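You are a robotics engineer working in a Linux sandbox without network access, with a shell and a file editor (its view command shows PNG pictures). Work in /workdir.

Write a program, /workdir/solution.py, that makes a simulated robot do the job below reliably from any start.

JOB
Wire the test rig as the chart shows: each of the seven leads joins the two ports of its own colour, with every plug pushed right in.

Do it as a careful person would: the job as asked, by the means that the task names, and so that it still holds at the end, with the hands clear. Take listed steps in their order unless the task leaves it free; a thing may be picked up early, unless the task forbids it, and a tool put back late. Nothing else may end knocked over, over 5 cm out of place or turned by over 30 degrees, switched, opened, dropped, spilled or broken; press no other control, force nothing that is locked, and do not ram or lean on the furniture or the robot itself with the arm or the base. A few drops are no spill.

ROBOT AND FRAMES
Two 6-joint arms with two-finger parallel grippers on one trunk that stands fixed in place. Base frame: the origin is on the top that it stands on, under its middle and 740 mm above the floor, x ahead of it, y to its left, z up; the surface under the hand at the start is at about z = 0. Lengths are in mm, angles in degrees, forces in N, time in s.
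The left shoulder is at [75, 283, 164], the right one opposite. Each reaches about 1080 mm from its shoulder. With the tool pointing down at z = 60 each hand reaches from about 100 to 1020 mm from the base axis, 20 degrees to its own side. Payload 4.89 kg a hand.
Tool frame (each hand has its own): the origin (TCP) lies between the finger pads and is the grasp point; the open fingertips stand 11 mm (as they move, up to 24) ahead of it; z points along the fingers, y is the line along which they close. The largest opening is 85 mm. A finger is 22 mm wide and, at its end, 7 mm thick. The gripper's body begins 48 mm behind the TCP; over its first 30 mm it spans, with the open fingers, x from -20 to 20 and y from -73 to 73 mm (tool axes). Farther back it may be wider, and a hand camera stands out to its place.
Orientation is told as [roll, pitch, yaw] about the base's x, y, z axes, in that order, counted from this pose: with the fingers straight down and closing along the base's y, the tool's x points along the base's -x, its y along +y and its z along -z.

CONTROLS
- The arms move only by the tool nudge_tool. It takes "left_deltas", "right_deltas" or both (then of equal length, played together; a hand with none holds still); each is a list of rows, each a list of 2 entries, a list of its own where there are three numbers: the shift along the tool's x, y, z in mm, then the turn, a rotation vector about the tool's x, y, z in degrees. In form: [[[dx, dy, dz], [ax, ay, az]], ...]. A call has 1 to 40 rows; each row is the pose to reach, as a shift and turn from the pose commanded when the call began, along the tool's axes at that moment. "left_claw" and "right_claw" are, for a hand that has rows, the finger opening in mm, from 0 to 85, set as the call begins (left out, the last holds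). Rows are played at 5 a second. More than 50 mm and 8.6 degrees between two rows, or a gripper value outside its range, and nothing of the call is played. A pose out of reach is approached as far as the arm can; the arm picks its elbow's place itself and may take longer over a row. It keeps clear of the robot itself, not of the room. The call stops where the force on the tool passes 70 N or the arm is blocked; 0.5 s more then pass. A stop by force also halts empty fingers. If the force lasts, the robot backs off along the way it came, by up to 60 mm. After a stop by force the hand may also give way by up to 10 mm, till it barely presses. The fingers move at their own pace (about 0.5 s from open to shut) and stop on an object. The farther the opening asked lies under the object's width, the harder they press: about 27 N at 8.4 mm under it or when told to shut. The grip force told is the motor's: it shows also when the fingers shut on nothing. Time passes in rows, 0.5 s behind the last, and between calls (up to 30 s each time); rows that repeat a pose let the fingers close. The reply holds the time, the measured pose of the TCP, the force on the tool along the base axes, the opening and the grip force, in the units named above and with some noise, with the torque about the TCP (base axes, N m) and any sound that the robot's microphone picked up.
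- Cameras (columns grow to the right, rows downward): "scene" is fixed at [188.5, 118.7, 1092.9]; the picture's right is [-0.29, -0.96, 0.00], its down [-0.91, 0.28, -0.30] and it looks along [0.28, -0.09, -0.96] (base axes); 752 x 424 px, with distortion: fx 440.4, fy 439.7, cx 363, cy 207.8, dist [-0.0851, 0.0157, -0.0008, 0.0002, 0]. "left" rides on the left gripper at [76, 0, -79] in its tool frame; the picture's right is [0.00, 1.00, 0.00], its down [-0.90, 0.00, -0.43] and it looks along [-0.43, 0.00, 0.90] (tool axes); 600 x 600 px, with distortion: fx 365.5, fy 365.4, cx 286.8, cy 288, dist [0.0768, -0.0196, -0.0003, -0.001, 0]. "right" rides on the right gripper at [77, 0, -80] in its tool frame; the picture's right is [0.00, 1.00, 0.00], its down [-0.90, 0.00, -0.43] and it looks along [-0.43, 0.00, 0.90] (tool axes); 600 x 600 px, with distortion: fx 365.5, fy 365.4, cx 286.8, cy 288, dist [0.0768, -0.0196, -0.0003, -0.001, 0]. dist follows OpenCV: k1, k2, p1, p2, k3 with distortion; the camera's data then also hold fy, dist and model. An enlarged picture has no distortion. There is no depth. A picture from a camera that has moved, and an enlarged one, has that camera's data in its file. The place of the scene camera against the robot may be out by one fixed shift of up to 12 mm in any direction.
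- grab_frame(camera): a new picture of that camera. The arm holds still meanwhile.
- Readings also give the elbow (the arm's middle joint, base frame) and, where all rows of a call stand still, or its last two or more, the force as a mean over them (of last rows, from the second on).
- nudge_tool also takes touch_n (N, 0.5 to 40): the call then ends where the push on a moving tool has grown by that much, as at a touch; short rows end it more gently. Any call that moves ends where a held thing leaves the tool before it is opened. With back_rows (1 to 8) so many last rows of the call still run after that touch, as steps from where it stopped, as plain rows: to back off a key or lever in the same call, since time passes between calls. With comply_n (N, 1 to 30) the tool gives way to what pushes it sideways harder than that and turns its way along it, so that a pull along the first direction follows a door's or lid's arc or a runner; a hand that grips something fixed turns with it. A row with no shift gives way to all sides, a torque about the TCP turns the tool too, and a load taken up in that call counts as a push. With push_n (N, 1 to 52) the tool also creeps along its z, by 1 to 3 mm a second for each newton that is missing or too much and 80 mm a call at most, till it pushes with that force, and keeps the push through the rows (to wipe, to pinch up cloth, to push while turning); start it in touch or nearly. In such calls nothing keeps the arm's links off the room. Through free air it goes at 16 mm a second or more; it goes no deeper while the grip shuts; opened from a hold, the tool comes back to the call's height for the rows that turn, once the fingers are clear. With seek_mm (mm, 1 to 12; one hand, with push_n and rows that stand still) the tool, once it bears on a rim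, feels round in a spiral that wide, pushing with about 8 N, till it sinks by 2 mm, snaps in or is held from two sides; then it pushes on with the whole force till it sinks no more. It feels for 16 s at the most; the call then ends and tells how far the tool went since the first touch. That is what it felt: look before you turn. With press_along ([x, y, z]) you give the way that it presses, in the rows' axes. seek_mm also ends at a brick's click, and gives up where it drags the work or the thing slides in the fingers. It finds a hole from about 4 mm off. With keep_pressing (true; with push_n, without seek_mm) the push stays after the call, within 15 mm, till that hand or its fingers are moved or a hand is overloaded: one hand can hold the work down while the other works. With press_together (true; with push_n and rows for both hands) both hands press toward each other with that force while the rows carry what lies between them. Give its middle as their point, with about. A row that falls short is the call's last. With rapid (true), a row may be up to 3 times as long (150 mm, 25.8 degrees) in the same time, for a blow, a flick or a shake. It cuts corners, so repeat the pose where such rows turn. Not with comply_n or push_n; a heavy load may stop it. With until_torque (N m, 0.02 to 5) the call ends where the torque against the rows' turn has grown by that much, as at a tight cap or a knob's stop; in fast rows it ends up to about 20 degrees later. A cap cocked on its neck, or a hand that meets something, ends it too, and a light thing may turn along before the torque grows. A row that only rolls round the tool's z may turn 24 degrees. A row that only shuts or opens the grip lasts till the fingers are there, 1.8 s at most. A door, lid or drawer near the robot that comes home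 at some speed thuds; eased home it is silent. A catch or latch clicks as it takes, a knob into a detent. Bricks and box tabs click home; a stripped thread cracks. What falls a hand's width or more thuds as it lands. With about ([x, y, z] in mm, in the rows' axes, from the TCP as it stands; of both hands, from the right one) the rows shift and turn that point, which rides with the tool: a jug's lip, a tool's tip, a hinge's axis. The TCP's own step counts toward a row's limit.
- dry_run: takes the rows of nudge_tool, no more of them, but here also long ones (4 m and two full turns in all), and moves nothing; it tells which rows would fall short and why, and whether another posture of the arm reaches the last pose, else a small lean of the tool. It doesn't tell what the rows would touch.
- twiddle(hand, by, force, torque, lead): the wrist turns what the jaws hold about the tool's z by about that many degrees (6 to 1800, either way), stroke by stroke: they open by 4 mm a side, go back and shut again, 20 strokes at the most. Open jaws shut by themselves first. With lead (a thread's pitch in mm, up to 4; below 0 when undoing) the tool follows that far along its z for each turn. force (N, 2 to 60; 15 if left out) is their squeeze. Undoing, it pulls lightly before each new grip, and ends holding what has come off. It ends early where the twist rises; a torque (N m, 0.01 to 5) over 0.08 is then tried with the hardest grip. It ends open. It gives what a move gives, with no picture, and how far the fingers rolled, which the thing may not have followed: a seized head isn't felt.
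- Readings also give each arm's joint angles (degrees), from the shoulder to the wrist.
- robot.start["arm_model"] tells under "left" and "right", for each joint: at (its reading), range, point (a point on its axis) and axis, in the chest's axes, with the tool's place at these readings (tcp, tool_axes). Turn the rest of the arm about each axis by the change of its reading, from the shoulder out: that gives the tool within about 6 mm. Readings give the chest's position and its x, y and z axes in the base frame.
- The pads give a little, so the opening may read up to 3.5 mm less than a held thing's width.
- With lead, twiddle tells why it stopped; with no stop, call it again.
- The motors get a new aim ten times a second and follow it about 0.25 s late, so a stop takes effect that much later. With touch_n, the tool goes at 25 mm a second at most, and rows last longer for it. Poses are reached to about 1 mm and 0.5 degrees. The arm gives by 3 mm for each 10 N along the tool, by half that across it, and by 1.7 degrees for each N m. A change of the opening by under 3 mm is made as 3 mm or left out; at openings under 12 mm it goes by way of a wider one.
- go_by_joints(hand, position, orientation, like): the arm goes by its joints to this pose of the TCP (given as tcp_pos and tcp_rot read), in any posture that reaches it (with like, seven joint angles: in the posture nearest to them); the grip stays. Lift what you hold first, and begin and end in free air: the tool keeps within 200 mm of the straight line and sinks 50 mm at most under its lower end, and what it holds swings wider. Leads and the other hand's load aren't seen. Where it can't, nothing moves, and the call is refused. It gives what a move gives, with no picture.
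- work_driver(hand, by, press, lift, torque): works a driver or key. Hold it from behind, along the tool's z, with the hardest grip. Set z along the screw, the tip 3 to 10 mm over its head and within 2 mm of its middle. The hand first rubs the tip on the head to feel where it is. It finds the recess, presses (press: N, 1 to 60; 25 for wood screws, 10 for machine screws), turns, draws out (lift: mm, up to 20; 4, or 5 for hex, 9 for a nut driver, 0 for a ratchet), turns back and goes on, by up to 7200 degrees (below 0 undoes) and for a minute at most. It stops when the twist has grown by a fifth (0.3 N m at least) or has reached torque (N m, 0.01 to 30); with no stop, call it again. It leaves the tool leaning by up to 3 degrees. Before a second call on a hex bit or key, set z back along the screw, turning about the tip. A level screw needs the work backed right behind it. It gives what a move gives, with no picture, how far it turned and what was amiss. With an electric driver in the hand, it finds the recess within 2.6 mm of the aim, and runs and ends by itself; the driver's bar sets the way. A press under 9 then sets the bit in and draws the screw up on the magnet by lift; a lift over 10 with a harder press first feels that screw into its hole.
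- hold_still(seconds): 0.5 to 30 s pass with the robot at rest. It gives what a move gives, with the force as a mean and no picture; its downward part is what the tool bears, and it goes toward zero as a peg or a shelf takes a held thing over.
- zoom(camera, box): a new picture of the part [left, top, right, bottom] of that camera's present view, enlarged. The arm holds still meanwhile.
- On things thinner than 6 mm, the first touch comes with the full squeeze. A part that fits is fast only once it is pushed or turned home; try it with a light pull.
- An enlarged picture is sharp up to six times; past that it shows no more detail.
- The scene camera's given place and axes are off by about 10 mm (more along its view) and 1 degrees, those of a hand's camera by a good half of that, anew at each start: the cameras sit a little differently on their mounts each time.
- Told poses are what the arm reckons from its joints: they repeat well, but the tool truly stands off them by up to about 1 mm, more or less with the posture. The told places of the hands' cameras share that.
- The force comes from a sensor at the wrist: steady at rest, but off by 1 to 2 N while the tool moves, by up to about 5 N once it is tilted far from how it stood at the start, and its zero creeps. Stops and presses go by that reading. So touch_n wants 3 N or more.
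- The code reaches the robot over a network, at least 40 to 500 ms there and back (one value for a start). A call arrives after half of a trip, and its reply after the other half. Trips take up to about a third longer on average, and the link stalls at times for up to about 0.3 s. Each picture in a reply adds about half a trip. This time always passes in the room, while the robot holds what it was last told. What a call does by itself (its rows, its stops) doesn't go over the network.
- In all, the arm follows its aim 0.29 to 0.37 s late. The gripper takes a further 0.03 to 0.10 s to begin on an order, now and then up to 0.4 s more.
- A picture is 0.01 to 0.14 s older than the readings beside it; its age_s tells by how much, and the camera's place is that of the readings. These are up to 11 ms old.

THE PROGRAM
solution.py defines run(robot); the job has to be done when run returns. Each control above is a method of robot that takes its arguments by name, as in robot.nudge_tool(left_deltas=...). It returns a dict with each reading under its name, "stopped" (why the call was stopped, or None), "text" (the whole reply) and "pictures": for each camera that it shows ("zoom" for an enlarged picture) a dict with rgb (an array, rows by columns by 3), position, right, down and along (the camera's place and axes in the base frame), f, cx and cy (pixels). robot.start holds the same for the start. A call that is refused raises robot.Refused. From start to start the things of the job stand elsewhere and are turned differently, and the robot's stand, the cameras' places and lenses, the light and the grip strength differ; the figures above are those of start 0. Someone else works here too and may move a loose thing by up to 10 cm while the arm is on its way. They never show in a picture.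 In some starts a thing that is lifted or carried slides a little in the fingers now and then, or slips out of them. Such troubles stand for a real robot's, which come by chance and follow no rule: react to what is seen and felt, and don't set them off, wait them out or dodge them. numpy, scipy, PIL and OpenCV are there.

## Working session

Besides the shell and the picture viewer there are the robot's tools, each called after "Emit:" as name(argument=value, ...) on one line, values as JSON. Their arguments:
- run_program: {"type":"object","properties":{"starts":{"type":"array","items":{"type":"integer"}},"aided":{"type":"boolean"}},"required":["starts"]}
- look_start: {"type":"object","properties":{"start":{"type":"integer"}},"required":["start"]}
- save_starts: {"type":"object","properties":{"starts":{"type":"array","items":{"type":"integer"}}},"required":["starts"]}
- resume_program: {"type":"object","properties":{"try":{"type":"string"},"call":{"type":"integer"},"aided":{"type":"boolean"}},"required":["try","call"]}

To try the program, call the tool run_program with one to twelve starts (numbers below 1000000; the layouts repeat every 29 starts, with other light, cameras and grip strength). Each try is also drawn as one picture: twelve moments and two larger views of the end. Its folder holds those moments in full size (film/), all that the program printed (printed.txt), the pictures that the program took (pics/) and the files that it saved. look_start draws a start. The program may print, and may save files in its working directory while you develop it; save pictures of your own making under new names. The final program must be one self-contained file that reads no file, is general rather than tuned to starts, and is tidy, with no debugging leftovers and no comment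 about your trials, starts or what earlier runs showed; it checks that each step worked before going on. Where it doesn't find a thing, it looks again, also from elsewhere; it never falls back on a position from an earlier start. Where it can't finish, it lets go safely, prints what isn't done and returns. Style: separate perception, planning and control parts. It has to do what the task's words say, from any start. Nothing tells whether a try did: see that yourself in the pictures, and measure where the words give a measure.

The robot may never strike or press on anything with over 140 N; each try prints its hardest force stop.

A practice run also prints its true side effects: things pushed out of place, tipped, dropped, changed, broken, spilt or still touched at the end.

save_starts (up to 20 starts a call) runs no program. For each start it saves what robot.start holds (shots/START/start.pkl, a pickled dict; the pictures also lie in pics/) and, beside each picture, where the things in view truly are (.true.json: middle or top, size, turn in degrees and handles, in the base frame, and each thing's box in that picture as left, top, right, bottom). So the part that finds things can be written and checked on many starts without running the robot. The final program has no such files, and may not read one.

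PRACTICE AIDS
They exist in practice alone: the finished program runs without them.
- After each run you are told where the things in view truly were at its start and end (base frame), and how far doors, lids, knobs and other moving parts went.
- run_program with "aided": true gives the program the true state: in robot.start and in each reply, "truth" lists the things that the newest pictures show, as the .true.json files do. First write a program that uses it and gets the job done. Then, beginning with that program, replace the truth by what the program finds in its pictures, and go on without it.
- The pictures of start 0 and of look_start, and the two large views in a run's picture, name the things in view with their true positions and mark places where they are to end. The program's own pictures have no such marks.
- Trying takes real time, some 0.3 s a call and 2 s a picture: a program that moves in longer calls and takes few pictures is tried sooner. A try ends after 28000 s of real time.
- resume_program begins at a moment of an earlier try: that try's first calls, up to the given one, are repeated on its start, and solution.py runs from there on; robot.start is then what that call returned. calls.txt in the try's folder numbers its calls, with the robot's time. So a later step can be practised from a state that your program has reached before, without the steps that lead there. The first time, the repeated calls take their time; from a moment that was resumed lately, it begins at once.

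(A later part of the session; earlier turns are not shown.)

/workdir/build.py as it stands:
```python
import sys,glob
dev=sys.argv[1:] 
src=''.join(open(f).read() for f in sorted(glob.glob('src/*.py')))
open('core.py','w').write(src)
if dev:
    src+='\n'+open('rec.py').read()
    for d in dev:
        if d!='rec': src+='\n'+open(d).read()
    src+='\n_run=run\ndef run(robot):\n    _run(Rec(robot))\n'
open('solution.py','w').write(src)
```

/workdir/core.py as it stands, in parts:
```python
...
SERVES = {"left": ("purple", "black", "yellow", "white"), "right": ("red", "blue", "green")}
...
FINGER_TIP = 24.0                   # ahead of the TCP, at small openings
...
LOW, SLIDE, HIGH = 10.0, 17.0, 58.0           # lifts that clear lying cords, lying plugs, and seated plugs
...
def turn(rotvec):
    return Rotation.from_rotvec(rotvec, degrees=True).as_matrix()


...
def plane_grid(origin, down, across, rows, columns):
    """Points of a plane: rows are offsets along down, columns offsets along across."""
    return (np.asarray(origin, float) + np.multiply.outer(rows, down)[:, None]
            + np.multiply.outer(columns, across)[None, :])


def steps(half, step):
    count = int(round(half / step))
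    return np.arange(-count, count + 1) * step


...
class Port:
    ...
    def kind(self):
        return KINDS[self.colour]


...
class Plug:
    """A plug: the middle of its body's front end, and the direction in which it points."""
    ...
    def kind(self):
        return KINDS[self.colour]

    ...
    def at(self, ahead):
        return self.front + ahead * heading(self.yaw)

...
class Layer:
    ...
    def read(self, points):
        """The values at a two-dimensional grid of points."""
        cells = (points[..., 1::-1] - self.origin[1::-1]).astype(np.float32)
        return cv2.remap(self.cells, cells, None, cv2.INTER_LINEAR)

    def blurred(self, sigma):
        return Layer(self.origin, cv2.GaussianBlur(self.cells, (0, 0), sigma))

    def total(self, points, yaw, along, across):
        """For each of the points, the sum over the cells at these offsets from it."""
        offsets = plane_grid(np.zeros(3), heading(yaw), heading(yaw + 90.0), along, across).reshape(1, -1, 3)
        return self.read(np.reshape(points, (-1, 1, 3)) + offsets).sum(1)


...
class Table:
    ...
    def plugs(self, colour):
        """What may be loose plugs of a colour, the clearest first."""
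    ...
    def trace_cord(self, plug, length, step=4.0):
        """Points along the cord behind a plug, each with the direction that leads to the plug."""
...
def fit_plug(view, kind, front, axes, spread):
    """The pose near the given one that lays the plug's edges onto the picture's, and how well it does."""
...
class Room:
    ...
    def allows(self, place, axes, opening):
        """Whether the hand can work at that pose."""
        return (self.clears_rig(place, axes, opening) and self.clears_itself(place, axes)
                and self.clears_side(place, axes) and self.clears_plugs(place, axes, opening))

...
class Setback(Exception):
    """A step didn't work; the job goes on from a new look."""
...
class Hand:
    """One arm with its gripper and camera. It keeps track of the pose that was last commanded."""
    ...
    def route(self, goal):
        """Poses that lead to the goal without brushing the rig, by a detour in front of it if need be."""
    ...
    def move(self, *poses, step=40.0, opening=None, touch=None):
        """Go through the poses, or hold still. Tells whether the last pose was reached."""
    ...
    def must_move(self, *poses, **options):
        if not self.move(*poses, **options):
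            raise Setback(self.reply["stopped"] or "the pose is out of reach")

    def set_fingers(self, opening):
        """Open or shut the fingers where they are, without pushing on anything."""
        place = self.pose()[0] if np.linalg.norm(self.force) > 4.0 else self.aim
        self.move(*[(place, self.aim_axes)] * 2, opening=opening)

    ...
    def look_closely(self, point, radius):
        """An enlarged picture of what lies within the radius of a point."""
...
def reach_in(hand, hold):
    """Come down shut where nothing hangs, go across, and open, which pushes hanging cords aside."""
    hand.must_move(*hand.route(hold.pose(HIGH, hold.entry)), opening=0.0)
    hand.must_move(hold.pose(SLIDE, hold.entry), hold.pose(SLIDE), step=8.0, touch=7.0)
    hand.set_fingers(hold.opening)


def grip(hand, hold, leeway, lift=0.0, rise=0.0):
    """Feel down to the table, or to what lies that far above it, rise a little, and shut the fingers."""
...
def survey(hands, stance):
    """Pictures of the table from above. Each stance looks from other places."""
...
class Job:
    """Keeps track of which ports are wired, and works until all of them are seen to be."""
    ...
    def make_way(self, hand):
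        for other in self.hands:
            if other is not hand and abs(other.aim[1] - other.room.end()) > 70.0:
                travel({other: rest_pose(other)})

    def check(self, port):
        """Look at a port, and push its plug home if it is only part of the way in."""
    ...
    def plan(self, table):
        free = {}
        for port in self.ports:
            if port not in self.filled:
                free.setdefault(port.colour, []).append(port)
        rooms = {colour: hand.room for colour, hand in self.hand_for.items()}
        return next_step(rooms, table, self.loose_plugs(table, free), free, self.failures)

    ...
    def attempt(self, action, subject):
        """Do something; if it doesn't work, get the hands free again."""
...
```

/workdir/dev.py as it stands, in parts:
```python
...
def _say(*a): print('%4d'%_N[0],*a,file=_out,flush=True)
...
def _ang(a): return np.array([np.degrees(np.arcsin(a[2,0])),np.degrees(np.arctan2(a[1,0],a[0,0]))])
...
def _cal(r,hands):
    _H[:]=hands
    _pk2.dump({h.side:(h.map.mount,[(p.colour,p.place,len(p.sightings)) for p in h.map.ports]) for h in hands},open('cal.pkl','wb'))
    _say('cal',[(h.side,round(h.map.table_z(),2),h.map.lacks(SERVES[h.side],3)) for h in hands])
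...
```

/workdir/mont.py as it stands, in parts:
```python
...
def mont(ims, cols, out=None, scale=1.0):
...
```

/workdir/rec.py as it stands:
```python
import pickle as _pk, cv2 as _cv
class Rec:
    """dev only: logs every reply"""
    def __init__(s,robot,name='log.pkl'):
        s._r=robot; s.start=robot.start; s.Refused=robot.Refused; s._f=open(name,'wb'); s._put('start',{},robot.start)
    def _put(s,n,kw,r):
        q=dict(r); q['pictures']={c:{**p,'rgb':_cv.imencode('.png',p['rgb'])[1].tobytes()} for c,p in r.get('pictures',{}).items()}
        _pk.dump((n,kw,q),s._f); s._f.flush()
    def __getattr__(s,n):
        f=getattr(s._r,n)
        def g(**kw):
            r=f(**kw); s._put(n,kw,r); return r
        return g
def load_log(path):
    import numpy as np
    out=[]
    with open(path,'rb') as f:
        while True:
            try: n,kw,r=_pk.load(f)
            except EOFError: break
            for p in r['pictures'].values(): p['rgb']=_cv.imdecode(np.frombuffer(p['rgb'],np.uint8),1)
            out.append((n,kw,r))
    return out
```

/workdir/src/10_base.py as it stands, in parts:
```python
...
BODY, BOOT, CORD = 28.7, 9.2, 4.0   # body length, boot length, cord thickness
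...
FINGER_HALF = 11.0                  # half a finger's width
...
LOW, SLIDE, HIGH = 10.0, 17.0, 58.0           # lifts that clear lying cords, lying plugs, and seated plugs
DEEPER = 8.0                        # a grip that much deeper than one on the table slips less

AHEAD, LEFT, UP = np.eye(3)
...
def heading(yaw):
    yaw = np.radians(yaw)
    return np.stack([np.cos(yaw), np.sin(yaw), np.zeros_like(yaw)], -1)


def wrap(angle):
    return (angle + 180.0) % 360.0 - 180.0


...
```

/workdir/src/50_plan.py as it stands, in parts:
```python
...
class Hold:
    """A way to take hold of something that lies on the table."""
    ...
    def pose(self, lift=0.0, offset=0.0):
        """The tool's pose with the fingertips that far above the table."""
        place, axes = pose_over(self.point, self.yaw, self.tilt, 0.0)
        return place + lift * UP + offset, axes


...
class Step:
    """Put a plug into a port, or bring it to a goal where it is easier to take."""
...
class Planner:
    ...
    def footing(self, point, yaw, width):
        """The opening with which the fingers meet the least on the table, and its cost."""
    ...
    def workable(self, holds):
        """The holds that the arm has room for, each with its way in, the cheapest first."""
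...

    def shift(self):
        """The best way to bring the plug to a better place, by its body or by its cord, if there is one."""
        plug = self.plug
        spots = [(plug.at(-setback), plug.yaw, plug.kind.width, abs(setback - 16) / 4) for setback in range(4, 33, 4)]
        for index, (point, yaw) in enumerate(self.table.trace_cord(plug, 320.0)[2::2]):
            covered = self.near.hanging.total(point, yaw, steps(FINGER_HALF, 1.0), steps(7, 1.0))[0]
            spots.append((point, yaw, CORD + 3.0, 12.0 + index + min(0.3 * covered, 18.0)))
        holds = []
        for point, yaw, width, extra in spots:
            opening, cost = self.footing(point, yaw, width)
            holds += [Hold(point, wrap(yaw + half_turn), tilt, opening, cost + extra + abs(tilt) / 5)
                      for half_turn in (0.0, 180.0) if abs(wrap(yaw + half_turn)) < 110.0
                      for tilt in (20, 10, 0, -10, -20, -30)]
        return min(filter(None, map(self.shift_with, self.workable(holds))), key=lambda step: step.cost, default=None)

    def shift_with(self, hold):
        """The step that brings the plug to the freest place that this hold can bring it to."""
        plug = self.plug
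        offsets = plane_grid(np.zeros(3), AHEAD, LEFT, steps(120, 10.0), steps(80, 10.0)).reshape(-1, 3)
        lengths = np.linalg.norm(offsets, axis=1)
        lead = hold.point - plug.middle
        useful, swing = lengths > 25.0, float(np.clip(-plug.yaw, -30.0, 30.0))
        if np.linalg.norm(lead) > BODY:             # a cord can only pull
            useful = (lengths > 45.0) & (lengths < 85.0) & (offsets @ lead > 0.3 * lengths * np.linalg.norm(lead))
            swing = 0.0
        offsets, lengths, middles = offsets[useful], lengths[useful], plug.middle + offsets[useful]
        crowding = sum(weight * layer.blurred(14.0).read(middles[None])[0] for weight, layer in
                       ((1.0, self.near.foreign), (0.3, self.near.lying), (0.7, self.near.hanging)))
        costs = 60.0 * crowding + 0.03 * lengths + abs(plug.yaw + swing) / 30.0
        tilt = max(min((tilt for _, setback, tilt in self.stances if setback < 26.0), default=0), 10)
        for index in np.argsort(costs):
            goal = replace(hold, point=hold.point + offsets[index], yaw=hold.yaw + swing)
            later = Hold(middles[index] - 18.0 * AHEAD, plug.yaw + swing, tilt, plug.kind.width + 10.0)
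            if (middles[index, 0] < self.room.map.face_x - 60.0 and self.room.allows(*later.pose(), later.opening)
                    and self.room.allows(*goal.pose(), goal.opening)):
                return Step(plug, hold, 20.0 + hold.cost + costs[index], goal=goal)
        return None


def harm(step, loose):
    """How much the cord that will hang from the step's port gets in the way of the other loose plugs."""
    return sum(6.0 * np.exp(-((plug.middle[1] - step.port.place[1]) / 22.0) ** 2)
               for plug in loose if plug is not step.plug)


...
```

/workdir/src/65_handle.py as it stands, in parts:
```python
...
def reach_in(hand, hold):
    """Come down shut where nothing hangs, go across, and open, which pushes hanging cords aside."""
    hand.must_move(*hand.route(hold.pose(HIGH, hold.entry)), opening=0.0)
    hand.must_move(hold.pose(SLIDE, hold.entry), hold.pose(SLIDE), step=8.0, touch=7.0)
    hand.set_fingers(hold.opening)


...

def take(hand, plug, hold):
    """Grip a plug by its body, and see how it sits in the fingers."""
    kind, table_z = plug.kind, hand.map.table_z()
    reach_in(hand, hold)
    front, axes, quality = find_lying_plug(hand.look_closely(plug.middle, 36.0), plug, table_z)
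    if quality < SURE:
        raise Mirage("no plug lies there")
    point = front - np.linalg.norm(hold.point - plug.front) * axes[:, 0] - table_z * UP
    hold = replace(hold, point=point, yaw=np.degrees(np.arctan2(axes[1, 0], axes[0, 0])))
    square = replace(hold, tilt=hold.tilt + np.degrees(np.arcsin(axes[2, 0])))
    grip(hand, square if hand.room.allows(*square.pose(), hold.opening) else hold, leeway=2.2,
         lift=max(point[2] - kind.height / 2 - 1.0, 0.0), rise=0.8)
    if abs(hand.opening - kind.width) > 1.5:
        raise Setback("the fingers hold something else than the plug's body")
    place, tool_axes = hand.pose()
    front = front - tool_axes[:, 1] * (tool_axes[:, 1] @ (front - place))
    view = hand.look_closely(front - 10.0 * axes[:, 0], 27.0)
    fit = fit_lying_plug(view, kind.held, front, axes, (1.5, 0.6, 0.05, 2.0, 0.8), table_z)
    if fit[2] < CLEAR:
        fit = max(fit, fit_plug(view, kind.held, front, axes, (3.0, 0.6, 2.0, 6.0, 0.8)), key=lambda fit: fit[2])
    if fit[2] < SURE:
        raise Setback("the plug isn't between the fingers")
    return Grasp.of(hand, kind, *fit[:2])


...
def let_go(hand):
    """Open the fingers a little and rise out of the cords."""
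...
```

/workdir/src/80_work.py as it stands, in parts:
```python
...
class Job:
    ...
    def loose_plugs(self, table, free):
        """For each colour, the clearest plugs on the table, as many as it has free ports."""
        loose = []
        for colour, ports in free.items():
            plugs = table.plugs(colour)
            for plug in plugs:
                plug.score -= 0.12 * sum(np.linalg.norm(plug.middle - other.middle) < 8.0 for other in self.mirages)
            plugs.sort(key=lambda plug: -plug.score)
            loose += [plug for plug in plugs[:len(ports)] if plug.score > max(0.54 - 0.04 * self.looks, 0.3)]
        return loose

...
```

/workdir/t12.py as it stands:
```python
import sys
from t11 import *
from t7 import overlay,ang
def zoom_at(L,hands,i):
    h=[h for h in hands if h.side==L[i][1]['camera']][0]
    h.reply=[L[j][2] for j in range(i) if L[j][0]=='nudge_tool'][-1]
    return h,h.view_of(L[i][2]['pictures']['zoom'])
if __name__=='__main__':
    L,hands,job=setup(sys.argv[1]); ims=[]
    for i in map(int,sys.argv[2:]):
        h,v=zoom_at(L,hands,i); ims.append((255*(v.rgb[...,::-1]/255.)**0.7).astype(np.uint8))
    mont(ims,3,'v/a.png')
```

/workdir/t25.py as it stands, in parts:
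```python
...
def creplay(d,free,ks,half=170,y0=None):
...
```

View /workdir/v/a.png

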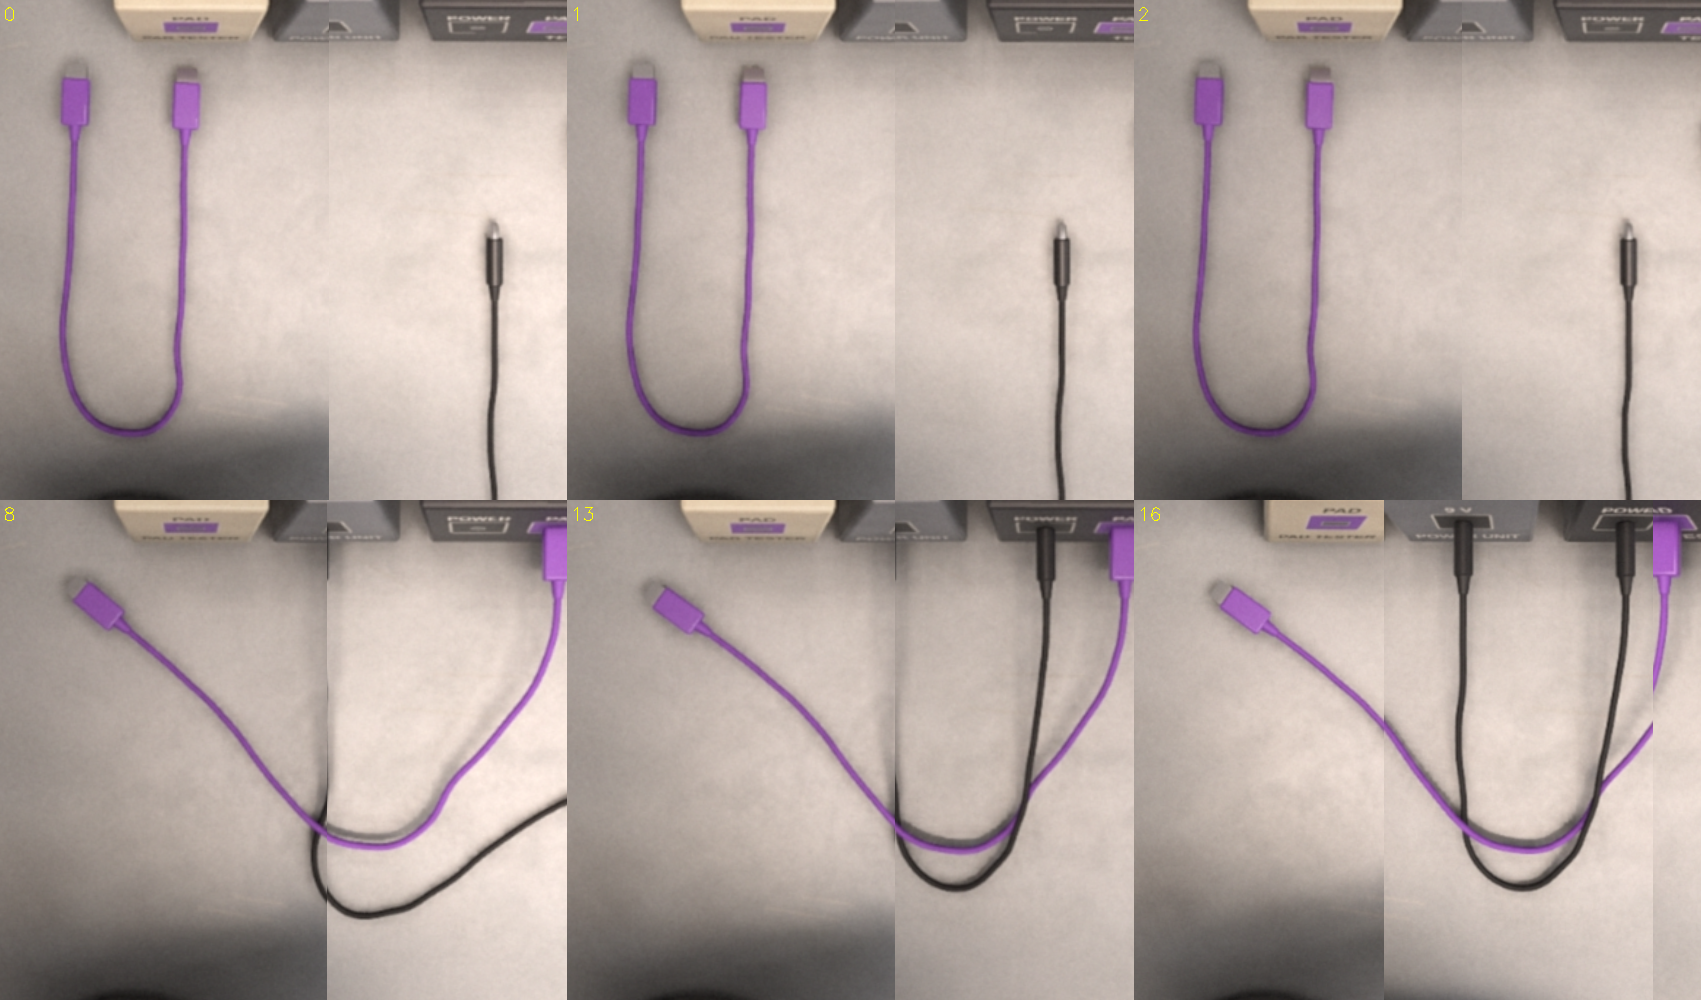

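```bash
cd /workdir && cp -r src old6 && python3 - <<'EOF'
def sub(path, old, new):
    s=open(path).read(); assert s.count(old)==1,(path,old,s.count(old)); open(path,'w').write(s.replace(old,new))
s=open('src/50_plan.py').read()
a=s.index('    def shift(self):'); b=s.index('\n\ndef harm')
open('src/50_plan.py','w').write(s[:a]+'''    def shift(self):
        """The best way to bring the plug to a better place, by its body or by its cord, if there is one."""
        plug, spots = self.plug, []
        for skew in {0.0, 25.0 * np.sign(plug.yaw) * (30.0 < abs(plug.yaw) < 130.0)}:      # the fingers turn it
            spots += [(plug.at(-setback), plug.yaw - skew, plug.kind.width + 0.48 * abs(skew),
                       abs(setback - 16) / 4 + abs(skew) / 5) for setback in range(4, 21 if skew else 33, 4)]
        for index, (point, yaw) in enumerate(self.table.trace_cord(plug, 320.0)[2::2]):
            covered = self.near.hanging.total(point, yaw, steps(FINGER_HALF, 1.0), steps(7, 1.0))[0]
            spots.append((point, yaw, CORD + 3.0, 12.0 + index + min(0.3 * covered, 18.0)))
        holds = []
        for point, yaw, width, extra in spots:
            opening, cost = self.footing(point, yaw, width)
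            holds += [Hold(point, wrap(yaw + half_turn), tilt, opening, cost + extra + abs(tilt) / 5)
                      for half_turn in (0.0, 180.0) if abs(wrap(yaw + half_turn)) < 110.0
                      for tilt in (20, 10, 0, -10, -20, -30)]
        return min(filter(None, map(self.shift_with, self.workable(holds))), key=lambda step: step.cost, default=None)

    def handy(self, middle, yaw):
        """Whether a plug that lies like that can be taken for its port with room to spare."""
        tilt = max(min((tilt for _, setback, tilt in self.stances if setback < 26.0), default=0), 10)
        hold = Hold(middle - 18.0 * AHEAD, yaw, tilt, self.plug.kind.width + 10.0)
        return self.room.allows(*hold.pose(), hold.opening)

    def shift_with(self, hold):
        """The step that brings the plug to the freest place that this hold can bring it to."""
        plug = self.plug
        offsets = plane_grid(np.zeros(3), AHEAD, LEFT, steps(120, 10.0), steps(80, 10.0)).reshape(-1, 3)
        lengths = np.linalg.norm(offsets, axis=1)
        lead = hold.point - plug.middle
        if np.linalg.norm(lead) > BODY:             # a cord can only pull
            useful = (lengths > 45.0) & (lengths < 85.0) & (offsets @ lead > 0.3 * lengths * np.linalg.norm(lead))
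            yaw, swing = plug.yaw, 0.0
        else:
            useful = lengths > 25.0
            yaw = plug.yaw + wrap(2.0 * (hold.yaw - plug.yaw)) / 2.0
            swing = float(np.clip(-yaw, -30.0, 30.0))
        offsets, lengths, middles = offsets[useful], lengths[useful], plug.middle + offsets[useful]
        crowding = sum(weight * layer.blurred(14.0).read(middles[None])[0] for weight, layer in
                       ((1.0, self.near.foreign), (0.3, self.near.lying), (0.7, self.near.hanging)))
        costs = 20.0 + hold.cost + 60.0 * crowding + 0.03 * lengths + abs(yaw + swing) / 30.0
        options = []
        for index in np.argsort(costs):
            goal = replace(hold, point=hold.point + offsets[index], yaw=hold.yaw + swing)
            if middles[index, 0] < self.room.map.face_x - 60.0 and self.room.allows(*goal.pose(), goal.opening):
                handy = self.handy(middles[index], yaw + swing)
                options.append(Step(plug, hold, costs[index] + (0.0 if handy else 30.0), goal=goal))
                if handy:
                    break
        return min(options, key=lambda step: step.cost, default=None)
'''+s[b:])
sub('src/80_work.py','''            for plug in plugs:
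                plug.score -= 0.12 * sum(np.linalg.norm(plug.middle - other.middle) < 8.0 for other in self.mirages)
''','''            for plug in plugs:
                misses = sum(np.linalg.norm(plug.middle - other.middle) < 8.0 for other in self.mirages)
                plug.score -= 0.12 * min(misses, 2)
''')
sub('src/65_handle.py','''    hand.must_move(hold.pose(SLIDE, hold.entry), hold.pose(SLIDE), step=8.0, touch=7.0)
''','''    if not hand.move(hold.pose(SLIDE, hold.entry), hold.pose(SLIDE), step=8.0, touch=7.0):
        if hand.aim[2] > hold.pose(OVER_EDGE)[0][2]:
            raise Setback("something is in the hand's way")
        hand.must_move(hold.pose(OVER_EDGE), step=8.0, touch=7.0)
''')
sub('src/10_base.py','''DEEPER = 8.0 ''','''OVER_EDGE = 25.0                    # a lift that clears a flat plug which stands on its edge
DEEPER = 8.0 ''')
sub('src/65_handle.py','''def take(hand, plug, hold):''','''def holds_on_edge(hand, kind):
    """Whether the fingers have shut on the broad faces of a flat plug."""
    return kind.flat and abs(hand.opening - kind.height) < 1.2


def tip_over(hand, kind, hold, side):
    """Let go of a plug that stands on its edge, and roll it onto its face by drawing the fingers across its top."""
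    hand.set_fingers(kind.width)
    hand.must_move(hold.pose(OVER_EDGE), step=8.0, touch=7.0)
    hand.set_fingers(0.0)
    hand.move(hold.pose(kind.width - 3.0), step=2.0, touch=3.5)
    across = side * heading(hold.yaw + 90.0)
    arc = [(6.0, 1.5), (12.0, 1.5), (18.0, 0.0), (24.0, -4.0)]
    hand.move(*[(hand.aim + way * across + rise * UP, hand.aim_axes) for way, rise in arc], step=3.0, touch=15.0)
    let_go(hand)


def take(hand, plug, hold):''')
EOF
python3 build.py && python3 - <<'EOF'
from t25 import *
creplay('runs/037_start162',[[13]]*2,[8,16],half=170,y0=330)
EOF
python3 t20.py 035_start118 30 174 | grep -v "^[0-9]"; python3 t20.py 033_start118 334 578 | grep -v "^[0-9]"; grep -n "^58[3-9] " runs/037_start165/calls.txt
```

```text
27 surveys [137, 170, 205, 236, 269, 302, 333, 366, 395, 426, 456, 491, 515, 546, 576, 586, 597, 607, 616, 626, 637, 647, 656, 666, 677, 686, 696]
8 {'purple': [(array([381., 452.]), 50, 0.96)]}
   -> ('purple', array([-30., -70.,   0.]), array([333.9, 395.4,   2. ]), 47, 0, array([-8.8,  8.1,  0. ]), np.float64(77.0))
16 {'purple': [(array([378., 445.]), 53, 0.96)]}
   -> ('purple', array([-20., -80.,   0.]), array([333.8, 385.8,   2. ]), 50, 0, array([-6.1,  5.1,  0. ]), np.float64(73.8))
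   -> ('purple', array([-50., -10.,   0.]), array([391., 318.,   2.]), -6, 0, np.float64(59.9)) 0.8s
   -> None 0.8s
   -> ('green', 'port', array([ 395.2, -215.6,    4.5]), 1, 12, np.float64(0.5)) 3.2s
   -> ('purple', array([-50., -10.,   0.]), array([407.1, 315.4,   2. ]), -23, 10, np.float64(84.0)) 0.9s
583:583 1463.6 s grab_frame
584:584 1464.0 s grab_frame
585:585 1471.5 s nudge_tool
586:586 1471.7 s grab_frame
587:587 1472.1 s grab_frame
588:588 1490.8 s nudge_tool
589:589 1491.0 s dry_run
```

Emit:
save_starts(starts=[162,165])

```text
shots/162: start.pkl, pics/000_scene.true.json, pics/000_right.true.json, pics/000_left.true.json
shots/165: start.pkl, pics/000_scene.true.json, pics/000_right.true.json, pics/000_left.true.json
```

```bash
cd /workdir && cat > exp11.py <<'EOF'
def _resume(robot,d,n,free):
    first=_pk.load(open('/workdir/shots/%d/start.pkl'%n,'rb'))
    filled=set()
    hands=[Hand(robot,side,filled) for side in SERVES]
    robot.start=first
    cal=_pk.load(open('/workdir/runs/'+d+'/cal.pkl','rb'))
    for h in hands:
        h.map.mount=cal[h.side][0]; h.map.ports=[Port(c,p,[0]*k) for c,p,k in cal[h.side][1]]
        h.map.face_x=float(np.median([p.place[0] for p in h.map.ports]))
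    _cal(True,hands)
    job=Job(hands,filled)
    filled.update(p for i,p in enumerate(sorted(job.ports,key=lambda p:p.place[1])) if i not in free); job.home.update(filled)
    return hands,job
EOF
cat > exp12.py <<'EOF'
SIDE=1.0
def run(robot):
    hands,job=_resume(robot,'037_start165',165,[1]); hand=hands[1]
    step=job.plan(survey(hands,0)); job.make_way(hand)
    reach_in(hand,step.hold); hand.look_closely(step.plug.middle,36.0)
    grip(hand,step.hold,leeway=7.0)
    _say('on edge',holds_on_edge(hand,step.plug.kind))
    _tr.clear(); tip_over(hand,step.plug.kind,step.hold,SIDE)
    for k in range(3):
        step=job.plan(survey(hands,0))
        if not step: break
        job.attempt(job.perform,step)
        if step.port in job.filled: job.check(step.port); break
EOF
python3 build.py rec dev.py exp11.py exp12.py
```

```text
(no output)
```

Emit:
resume_program(try="037_start165", call=585)

```text
start 165: the program ran to its end; ended at 1740 s after 77 calls; force stops 0; side effects: none; picture: runs/039_start165/film.png
truly, at the start (base frame, mm): purple rig lead middle [311.0, 466.0, 2.0]; purple rig plug middle [429.0, 436.0, 5.0], turned -120.0 degrees; purple rig plug middle [396.0, 379.0, 5.0], turned -120.0 degrees; black rig lead middle [336.0, 227.0, 4.0]; black rig plug middle [437.0, 303.0, 5.0], turned -65.0 degrees; black rig plug middle [451.0, 241.0, 5.0], turned -66.0 degrees; yellow rig lead middle [345.0, 163.0, 3.0]; yellow rig plug middle [460.0, 195.0, 6.0], turned -90.0 degrees; yellow rig plug middle [465.0, 132.0, 6.0], turned -90.0 degrees; white rig lead middle [232.0, 165.0, 4.0]; white rig plug middle [348.0, 148.0, 6.0], turned -109.0 degrees; white rig plug middle [335.0, 97.0, 6.0], turned -114.0 degrees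; red rig lead middle [304.0, -12.0, 3.0]; red rig plug middle [405.0, 56.0, 6.0], turned -72.0 degrees; red rig plug middle [426.0, -7.0, 6.0], turned -72.0 degrees; blue rig lead middle [282.0, -204.0, 3.0]
truly, at the end (base frame, mm): purple rig lead middle [391.0, 330.0, 26.0]; purple rig plug middle [496.0, 435.0, 42.0], turned -90.0 degrees; purple rig plug middle [496.0, 222.0, 42.0], turned -90.0 degrees; black rig lead middle [381.0, 303.0, 21.0]; black rig plug middle [496.0, 348.0, 42.0], turned -90.0 degrees; black rig plug middle [496.0, 264.0, 41.0], turned -90.0 degrees; yellow rig lead middle [385.0, 104.0, 22.0]; yellow rig plug middle [496.0, 180.0, 42.0], turned -90.0 degrees; yellow rig plug middle [496.0, 28.0, 42.0], turned -90.0 degrees; white rig lead middle [384.0, 66.0, 23.0]; white rig plug middle [496.0, 140.0, 42.0], turned -90.0 degrees; white rig plug middle [496.0, -12.0, 42.0], turned -90.0 degrees; red rig lead middle [385.0, 22.0, 21.0]; red rig plug middle [496.0, 100.0, 42.0], turned -90.0 degrees; red rig plug middle [496.0, -52.0, 42.0], turned -90.0 degrees; blue rig lead middle [385.0, -163.0, 17.0]
setback: no plug lies there
setback: no plug lies there
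setback: no plug lies there
```

```bash
cd /workdir; cut -c1-200 runs/039_start165/notes.txt; python3 - <<'EOF'
from t12 import *
L=load_log('runs/039_start165/log.pkl')
for i,(n,kw,r) in enumerate(L[:32]):
    if n=='nudge_tool' and i>9: print(i,len(kw['right_deltas']),kw.get('right_claw'),r['right_tcp_pos'],r['right_contact_force'],r['right_gripper_width'],(r['stopped'] or '')[:30])
Z=[r['pictures']['zoom']['rgb'] for n,kw,r in L if n=='zoom']
mont([cv2.resize((255*(z[...,::-1]/255.)**0.7).astype(np.uint8),(400,400)) for z in Z],4,'v/a.png')
EOF
```

```text
   0 cal [('left', -0.33, []), ('right', -0.4, [])]
   9 STEP t1504 blue [ 478.1 -242.4] yaw -42 sc 0.81 -> -231 tilt 21 open 30 cost 6.8 sb 22 entry [-15.9 -18. ]
  18   grip z 0.3 w 10.3 tilt 21 28.7
  18 on edge True
  34 STEP t1575 blue [ 477.  -243.6] yaw -41 sc 0.70 -> -231 tilt 21 open 30 cost 6.1 sb 19 entry [-13.  -15.2]
  40   find [-3.2 -7.8  0.3] [-28.1  -7. ] q0.20
  40  ! plug_in no plug lies there
  51 STEP t1638 blue [ 495.1 -212.4] yaw -23 sc 0.76 -> -231 tilt 21 open 30 cost 6.9 sb 22 entry [ -9.5 -22.1]
  58   find [ 3.3 -0.2 -0.3] [ 0.2 -3.9] q0.27
  58  ! plug_in no plug lies there
  69 STEP t1702 blue [ 495.8 -211. ] yaw -24 sc 0.64 -> -231 tilt 18 open 30 cost 20.8 sb 28 entry [ -8.1 -18.3]
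  75   find [-3.8  4.8  0.3] [-27.3  -1.7] q0.31
  75  ! plug_in no plug lies thereTraceback (most recent call last):
  File "<stdin>", line 4, in <module>
KeyError: 'right_deltas'
```

View /workdir/v/a.png

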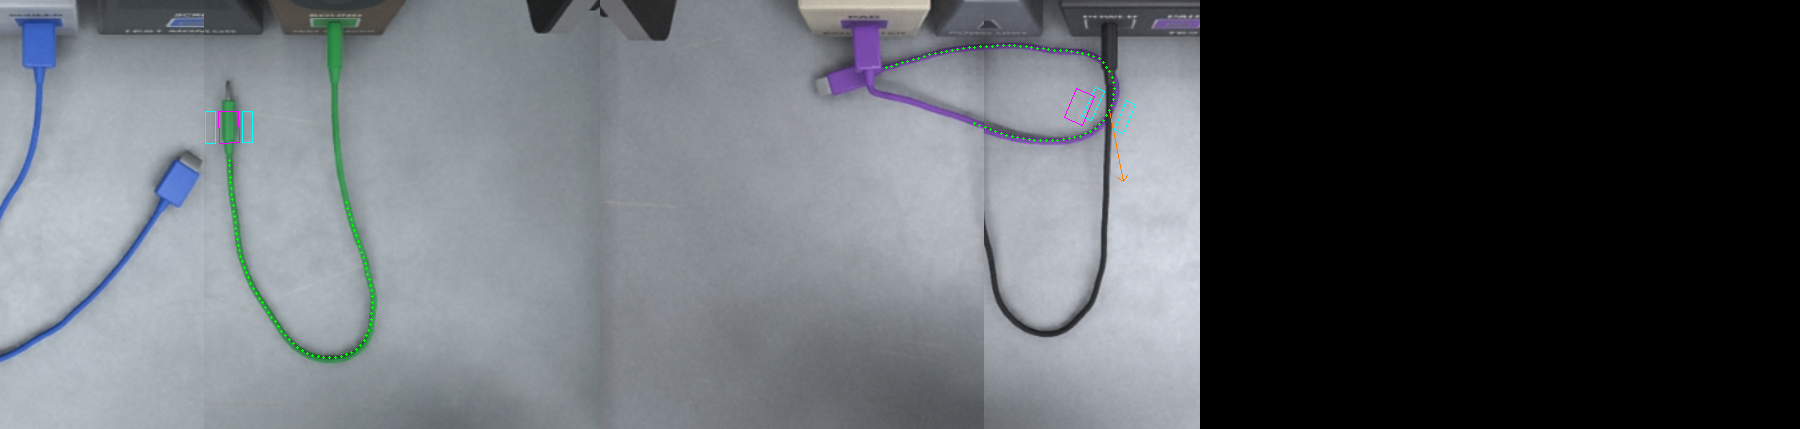

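```bash
cd /workdir && cat > t26.py <<'EOF'
from t12 import *
L=load_log('runs/'+sys.argv[1]+'/log.pkl')
for i,(n,kw,r) in enumerate(L[:int(sys.argv[3])]):
    if 'right_deltas' in kw and n=='nudge_tool' and i>=int(sys.argv[2]): print(i,len(kw['right_deltas']),kw.get('right_claw'),r['right_tcp_pos'],r['right_contact_force'],r['right_gripper_width'],(r['stopped'] or '')[:18])
Z=[r['pictures']['zoom']['rgb'] for n,kw,r in L if n=='zoom']
mont([cv2.resize((255*(z[...,::-1]/255.)**0.7).astype(np.uint8),(330,330)) for z in Z],5,'v/a.png')
EOF
python3 t26.py 039_start165 11 41
```

```text
11 8 0.0 [440.3, -240.8, 84.7] [-0.8, 0.8, -0.2] 0.0 
12 9 None [456.0, -222.6, 44.9] [-1.6, 1.0, 4.0] 0.0 
13 2 30.0 [456.3, -222.5, 44.9] [-0.6, 0.4, -0.4] 30.0 
15 1 None [455.3, -222.3, 38.9] [-0.4, 0.1, -1.0] 30.0 
16 8 None [455.2, -222.1, 25.7] [-0.9, 1.1, 0.1] 30.0 stopped in row 8 (
17 1 None [455.3, -222.2, 25.7] [-0.8, 0.9, -0.2] 30.0 
18 2 0.0 [455.3, -222.2, 26.3] [-1.2, 0.7, 1.7] 10.3 
19 2 20.0 [456.1, -222.7, 26.1] [-0.8, 0.4, 2.9] 20.5 
20 4 None [455.7, -222.6, 51.1] [-1.1, -0.1, -0.7] 20.5 
21 2 0.0 [455.8, -222.6, 51.0] [-1.2, 0.2, -0.2] 0.0 
22 5 None [456.3, -222.3, 46.4] [-0.3, 0.9, -0.3] 0.0 stopped in row 5 (
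23 11 None [471.8, -205.2, 42.8] [-1.1, 0.5, -0.2] 0.0 
24 2 14.0 [471.8, -205.3, 42.9] [-1.3, 0.7, -0.5] 14.1 
25 5 None [465.3, -204.4, 111.8] [-0.5, 0.6, -0.8] 14.1 
26 8 85.0 [481.5, -8.3, 224.7] [-0.5, -0.9, 0.0] 85.1 
29 5 85.0 [481.4, -173.5, 224.4] [-1.1, -0.2, 0.3] 85.1 
32 5 85.0 [481.8, -337.8, 224.9] [-0.5, -0.6, 0.5] 85.1 
37 8 0.0 [443.6, -241.3, 83.7] [-0.6, -0.2, -0.1] 0.0 
38 9 None [456.5, -226.1, 43.1] [-0.7, -0.1, -0.3] 0.0 
39 2 30.0 [456.5, -226.1, 43.1] [-0.7, 0.3, -0.2] 30.0 
```

View /workdir/v/a.png

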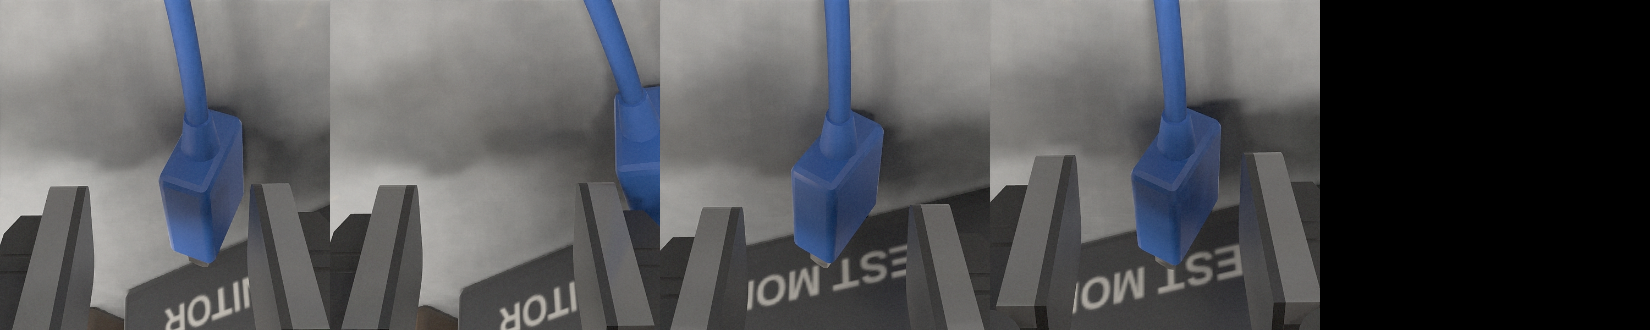

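```bash
cd /workdir && cat > exp13.py <<'EOF'
def _peek(hand,plug,tag):
    k=plug.kind; h=Hold(plug.at(-20.),plug.yaw,21,50.)
    hand.move(*hand.route(h.pose(HIGH)),opening=50.); hand.move(h.pose(32.),step=8.,touch=7.)
    v=hand.look_closely(plug.middle,40.); F=[]
    for roll in range(-75,91,15):
        ax=turn(plug.yaw*UP)@turn(roll*AHEAD); z=k.width/2*abs(np.sin(np.radians(roll)))+k.height/2*abs(np.cos(np.radians(roll)))
        f=fit_plug(v,k,np.array([*plug.front[:2],z]),ax,(5.,5.,0.3,5.,5.)); F.append((f[2],roll,f))
    q,roll,f=max(F,key=lambda t:t[0]); _say('PEEK',tag,'roll',roll,'q%.2f'%q,f[0],_ang(f[1]))
    return Plug(plug.colour,np.array([*f[0][:2],k.height/2]),_ang(f[1])[1]),roll
def _find(hands,job,tag):
    T=survey(hands,0); job.make_way(hands[1]); p,roll=_peek(hands[1],T.plugs('blue')[0],tag); return p,roll,T
def _rolled(hold,lift,roll):
    place,axes=hold.pose(lift); tip=place+FINGER_TIP*axes[:,2]; axes=turn(roll*heading(hold.yaw))@axes
    return tip-FINGER_TIP*axes[:,2],axes
def run(robot):
    hands,job=_resume(robot,'037_start165',165,[1]); hand=hands[1]
    p,roll,T=_find(hands,job,'start')
    side=-np.sign(roll)*heading(p.yaw+90.)      # toward the high edge
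    # press flat
    h=Hold(p.at(-16.)+3*side,p.yaw,21,0.)
    hand.move(h.pose(30.),opening=0.); hand.move(h.pose(18.),h.pose(14.,4*side),h.pose(9.,6*side),step=2.,touch=12.); _say('press',hand.pose()[0]-h.pose()[0],hand.force); hand.move(); hand.move(h.pose(32.),step=4.)
    p,roll=_peek(hand,p,'pressed')
    if abs(roll)>20:
        h=Hold(p.at(-16.),p.yaw,21,30.); hand.move(h.pose(30.),opening=30.); grip(hand,h,7.)
        g=replace(h,point=h.point-50*AHEAD,tilt=5); s=-np.sign(roll)
        hand.move(h.pose(40.),g.pose(70.),step=8.,touch=8.)
        for r in (40,80): hand.move(_rolled(g,85.,-s*r*-1),step=8.,touch=8.); _say('rolled',r,hand.force,hand.reply['stopped'])
        hand.look_closely(hand.aim+20*hand.aim_axes[:,2],50.)
        hand.move(_rolled(g,60.,s*35),_rolled(g,8.,s*35),step=8.,touch=6.); let_go(hand)
        p,roll,T=_find(hands,job,'twisted')
    for n in range(4):
        if abs(roll)<=20: break
        tr=T.trace_cord(p,120.)
        for pt,yaw in tr[(3+4*n)%len(tr):][:1]:
            h=Hold(pt,yaw,10,16.)
            try: reach_in(hand,h); grip(hand,h,7.); hand.look_closely(p.middle,50.)
            except Setback: pass
            let_go(hand)
        p,roll,T=_find(hands,job,'pinch %d'%n)
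    for k in range(1):
        step=job.plan(survey(hands,0))
        if step and abs(roll)<=30: job.attempt(job.perform,step)
EOF
python3 build.py rec dev.py exp11.py exp13.py
```

```text
(no output)
```

Emit:
resume_program(try="037_start165", call=585)

```text
start 165: the program ran to its end; ended at 1907 s after 145 calls; force stops 0; side effects: none; picture: runs/040_start165/film.png
truly, at the start (base frame, mm): purple rig lead middle [311.0, 466.0, 2.0]; purple rig plug middle [429.0, 436.0, 5.0], turned -120.0 degrees; purple rig plug middle [396.0, 379.0, 5.0], turned -120.0 degrees; black rig lead middle [336.0, 227.0, 4.0]; black rig plug middle [437.0, 303.0, 5.0], turned -65.0 degrees; black rig plug middle [451.0, 241.0, 5.0], turned -66.0 degrees; yellow rig lead middle [345.0, 163.0, 3.0]; yellow rig plug middle [460.0, 195.0, 6.0], turned -90.0 degrees; yellow rig plug middle [465.0, 132.0, 6.0], turned -90.0 degrees; white rig lead middle [232.0, 165.0, 4.0]; white rig plug middle [348.0, 148.0, 6.0], turned -109.0 degrees; white rig plug middle [335.0, 97.0, 6.0], turned -114.0 degrees; red rig lead middle [304.0, -12.0, 3.0]; red rig plug middle [405.0, 56.0, 6.0], turned -72.0 degrees; red rig plug middle [426.0, -7.0, 6.0], turned -72.0 degrees; blue rig lead middle [282.0, -204.0, 3.0]
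truly, at the end (base frame, mm): purple rig lead middle [391.0, 330.0, 26.0]; purple rig plug middle [496.0, 435.0, 42.0], turned -90.0 degrees; purple rig plug middle [496.0, 222.0, 42.0], turned -90.0 degrees; black rig lead middle [381.0, 303.0, 21.0]; black rig plug middle [496.0, 348.0, 42.0], turned -90.0 degrees; black rig plug middle [496.0, 264.0, 41.0], turned -90.0 degrees; yellow rig lead middle [385.0, 104.0, 22.0]; yellow rig plug middle [496.0, 180.0, 42.0], turned -90.0 degrees; yellow rig plug middle [496.0, 28.0, 42.0], turned -90.0 degrees; white rig lead middle [384.0, 66.0, 23.0]; white rig plug middle [496.0, 140.0, 42.0], turned -90.0 degrees; white rig plug middle [496.0, -12.0, 42.0], turned -90.0 degrees; red rig lead middle [385.0, 22.0, 21.0]; red rig plug middle [496.0, 100.0, 42.0], turned -90.0 degrees; red rig plug middle [496.0, -52.0, 42.0], turned -90.0 degrees; blue rig lead middle [384.0, -163.0, 14.0]
```

```bash
cd /workdir; d=$(ls -d runs/0*_start165 | tail -1); echo $d; cut -c1-200 $d/notes.txt; python3 t26.py ${d#runs/} 0 0
```

```text
runs/040_start165
   0 cal [('left', -0.33, []), ('right', -0.4, [])]
  13 PEEK start roll -60 q0.53 [ 479.  -242.7    9.8] [  0.8 -42.1]
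  15 press [ 0.8  0.5 22.4] [-1.   0.7  0.1]
  20 PEEK pressed roll -60 q0.51 [ 477.9 -241.8   10.7] [ -1.7 -42.2]
  25   grip z 0.4 w 10.3 tilt 21 28.5
  27 rolled 40 [ 0.7  0.  -0.6] None
  28 rolled 80 [ 0.8 -0.2  0. ] None
  45 PEEK twisted roll -45 q0.45 [ 493.7 -203.6    9.9] [-0.2 -9.3]
  52   grip z 0.0 w 2.3 tilt 10 28.6
  68 PEEK pinch 0 roll -60 q0.52 [ 491.4 -214.     9.8] [ -0.2 -17.5]
  75   grip z 0.1 w 2.7 tilt 10 29.2
  91 PEEK pinch 1 roll -60 q0.49 [ 491.3 -213.2   10.1] [ -0.4 -16.9]
  98   grip z 0.1 w 3.0 tilt 10 28.6
 114 PEEK pinch 2 roll -60 q0.47 [ 490.6 -211.5   10.4] [ -0.7 -15.6]
 121  ! grip the fingers shut on nothing
 136 PEEK pinch 3 roll -60 q0.53 [ 493.  -211.3    9.8] [ -0.1 -16. ]
 145 STEP t1906 blue [ 492.  -212.2] yaw -17 sc 0.77 -> -231 tilt 21 open 30 cost 5.2 sb 19 entry [-2.1 13.2]
```

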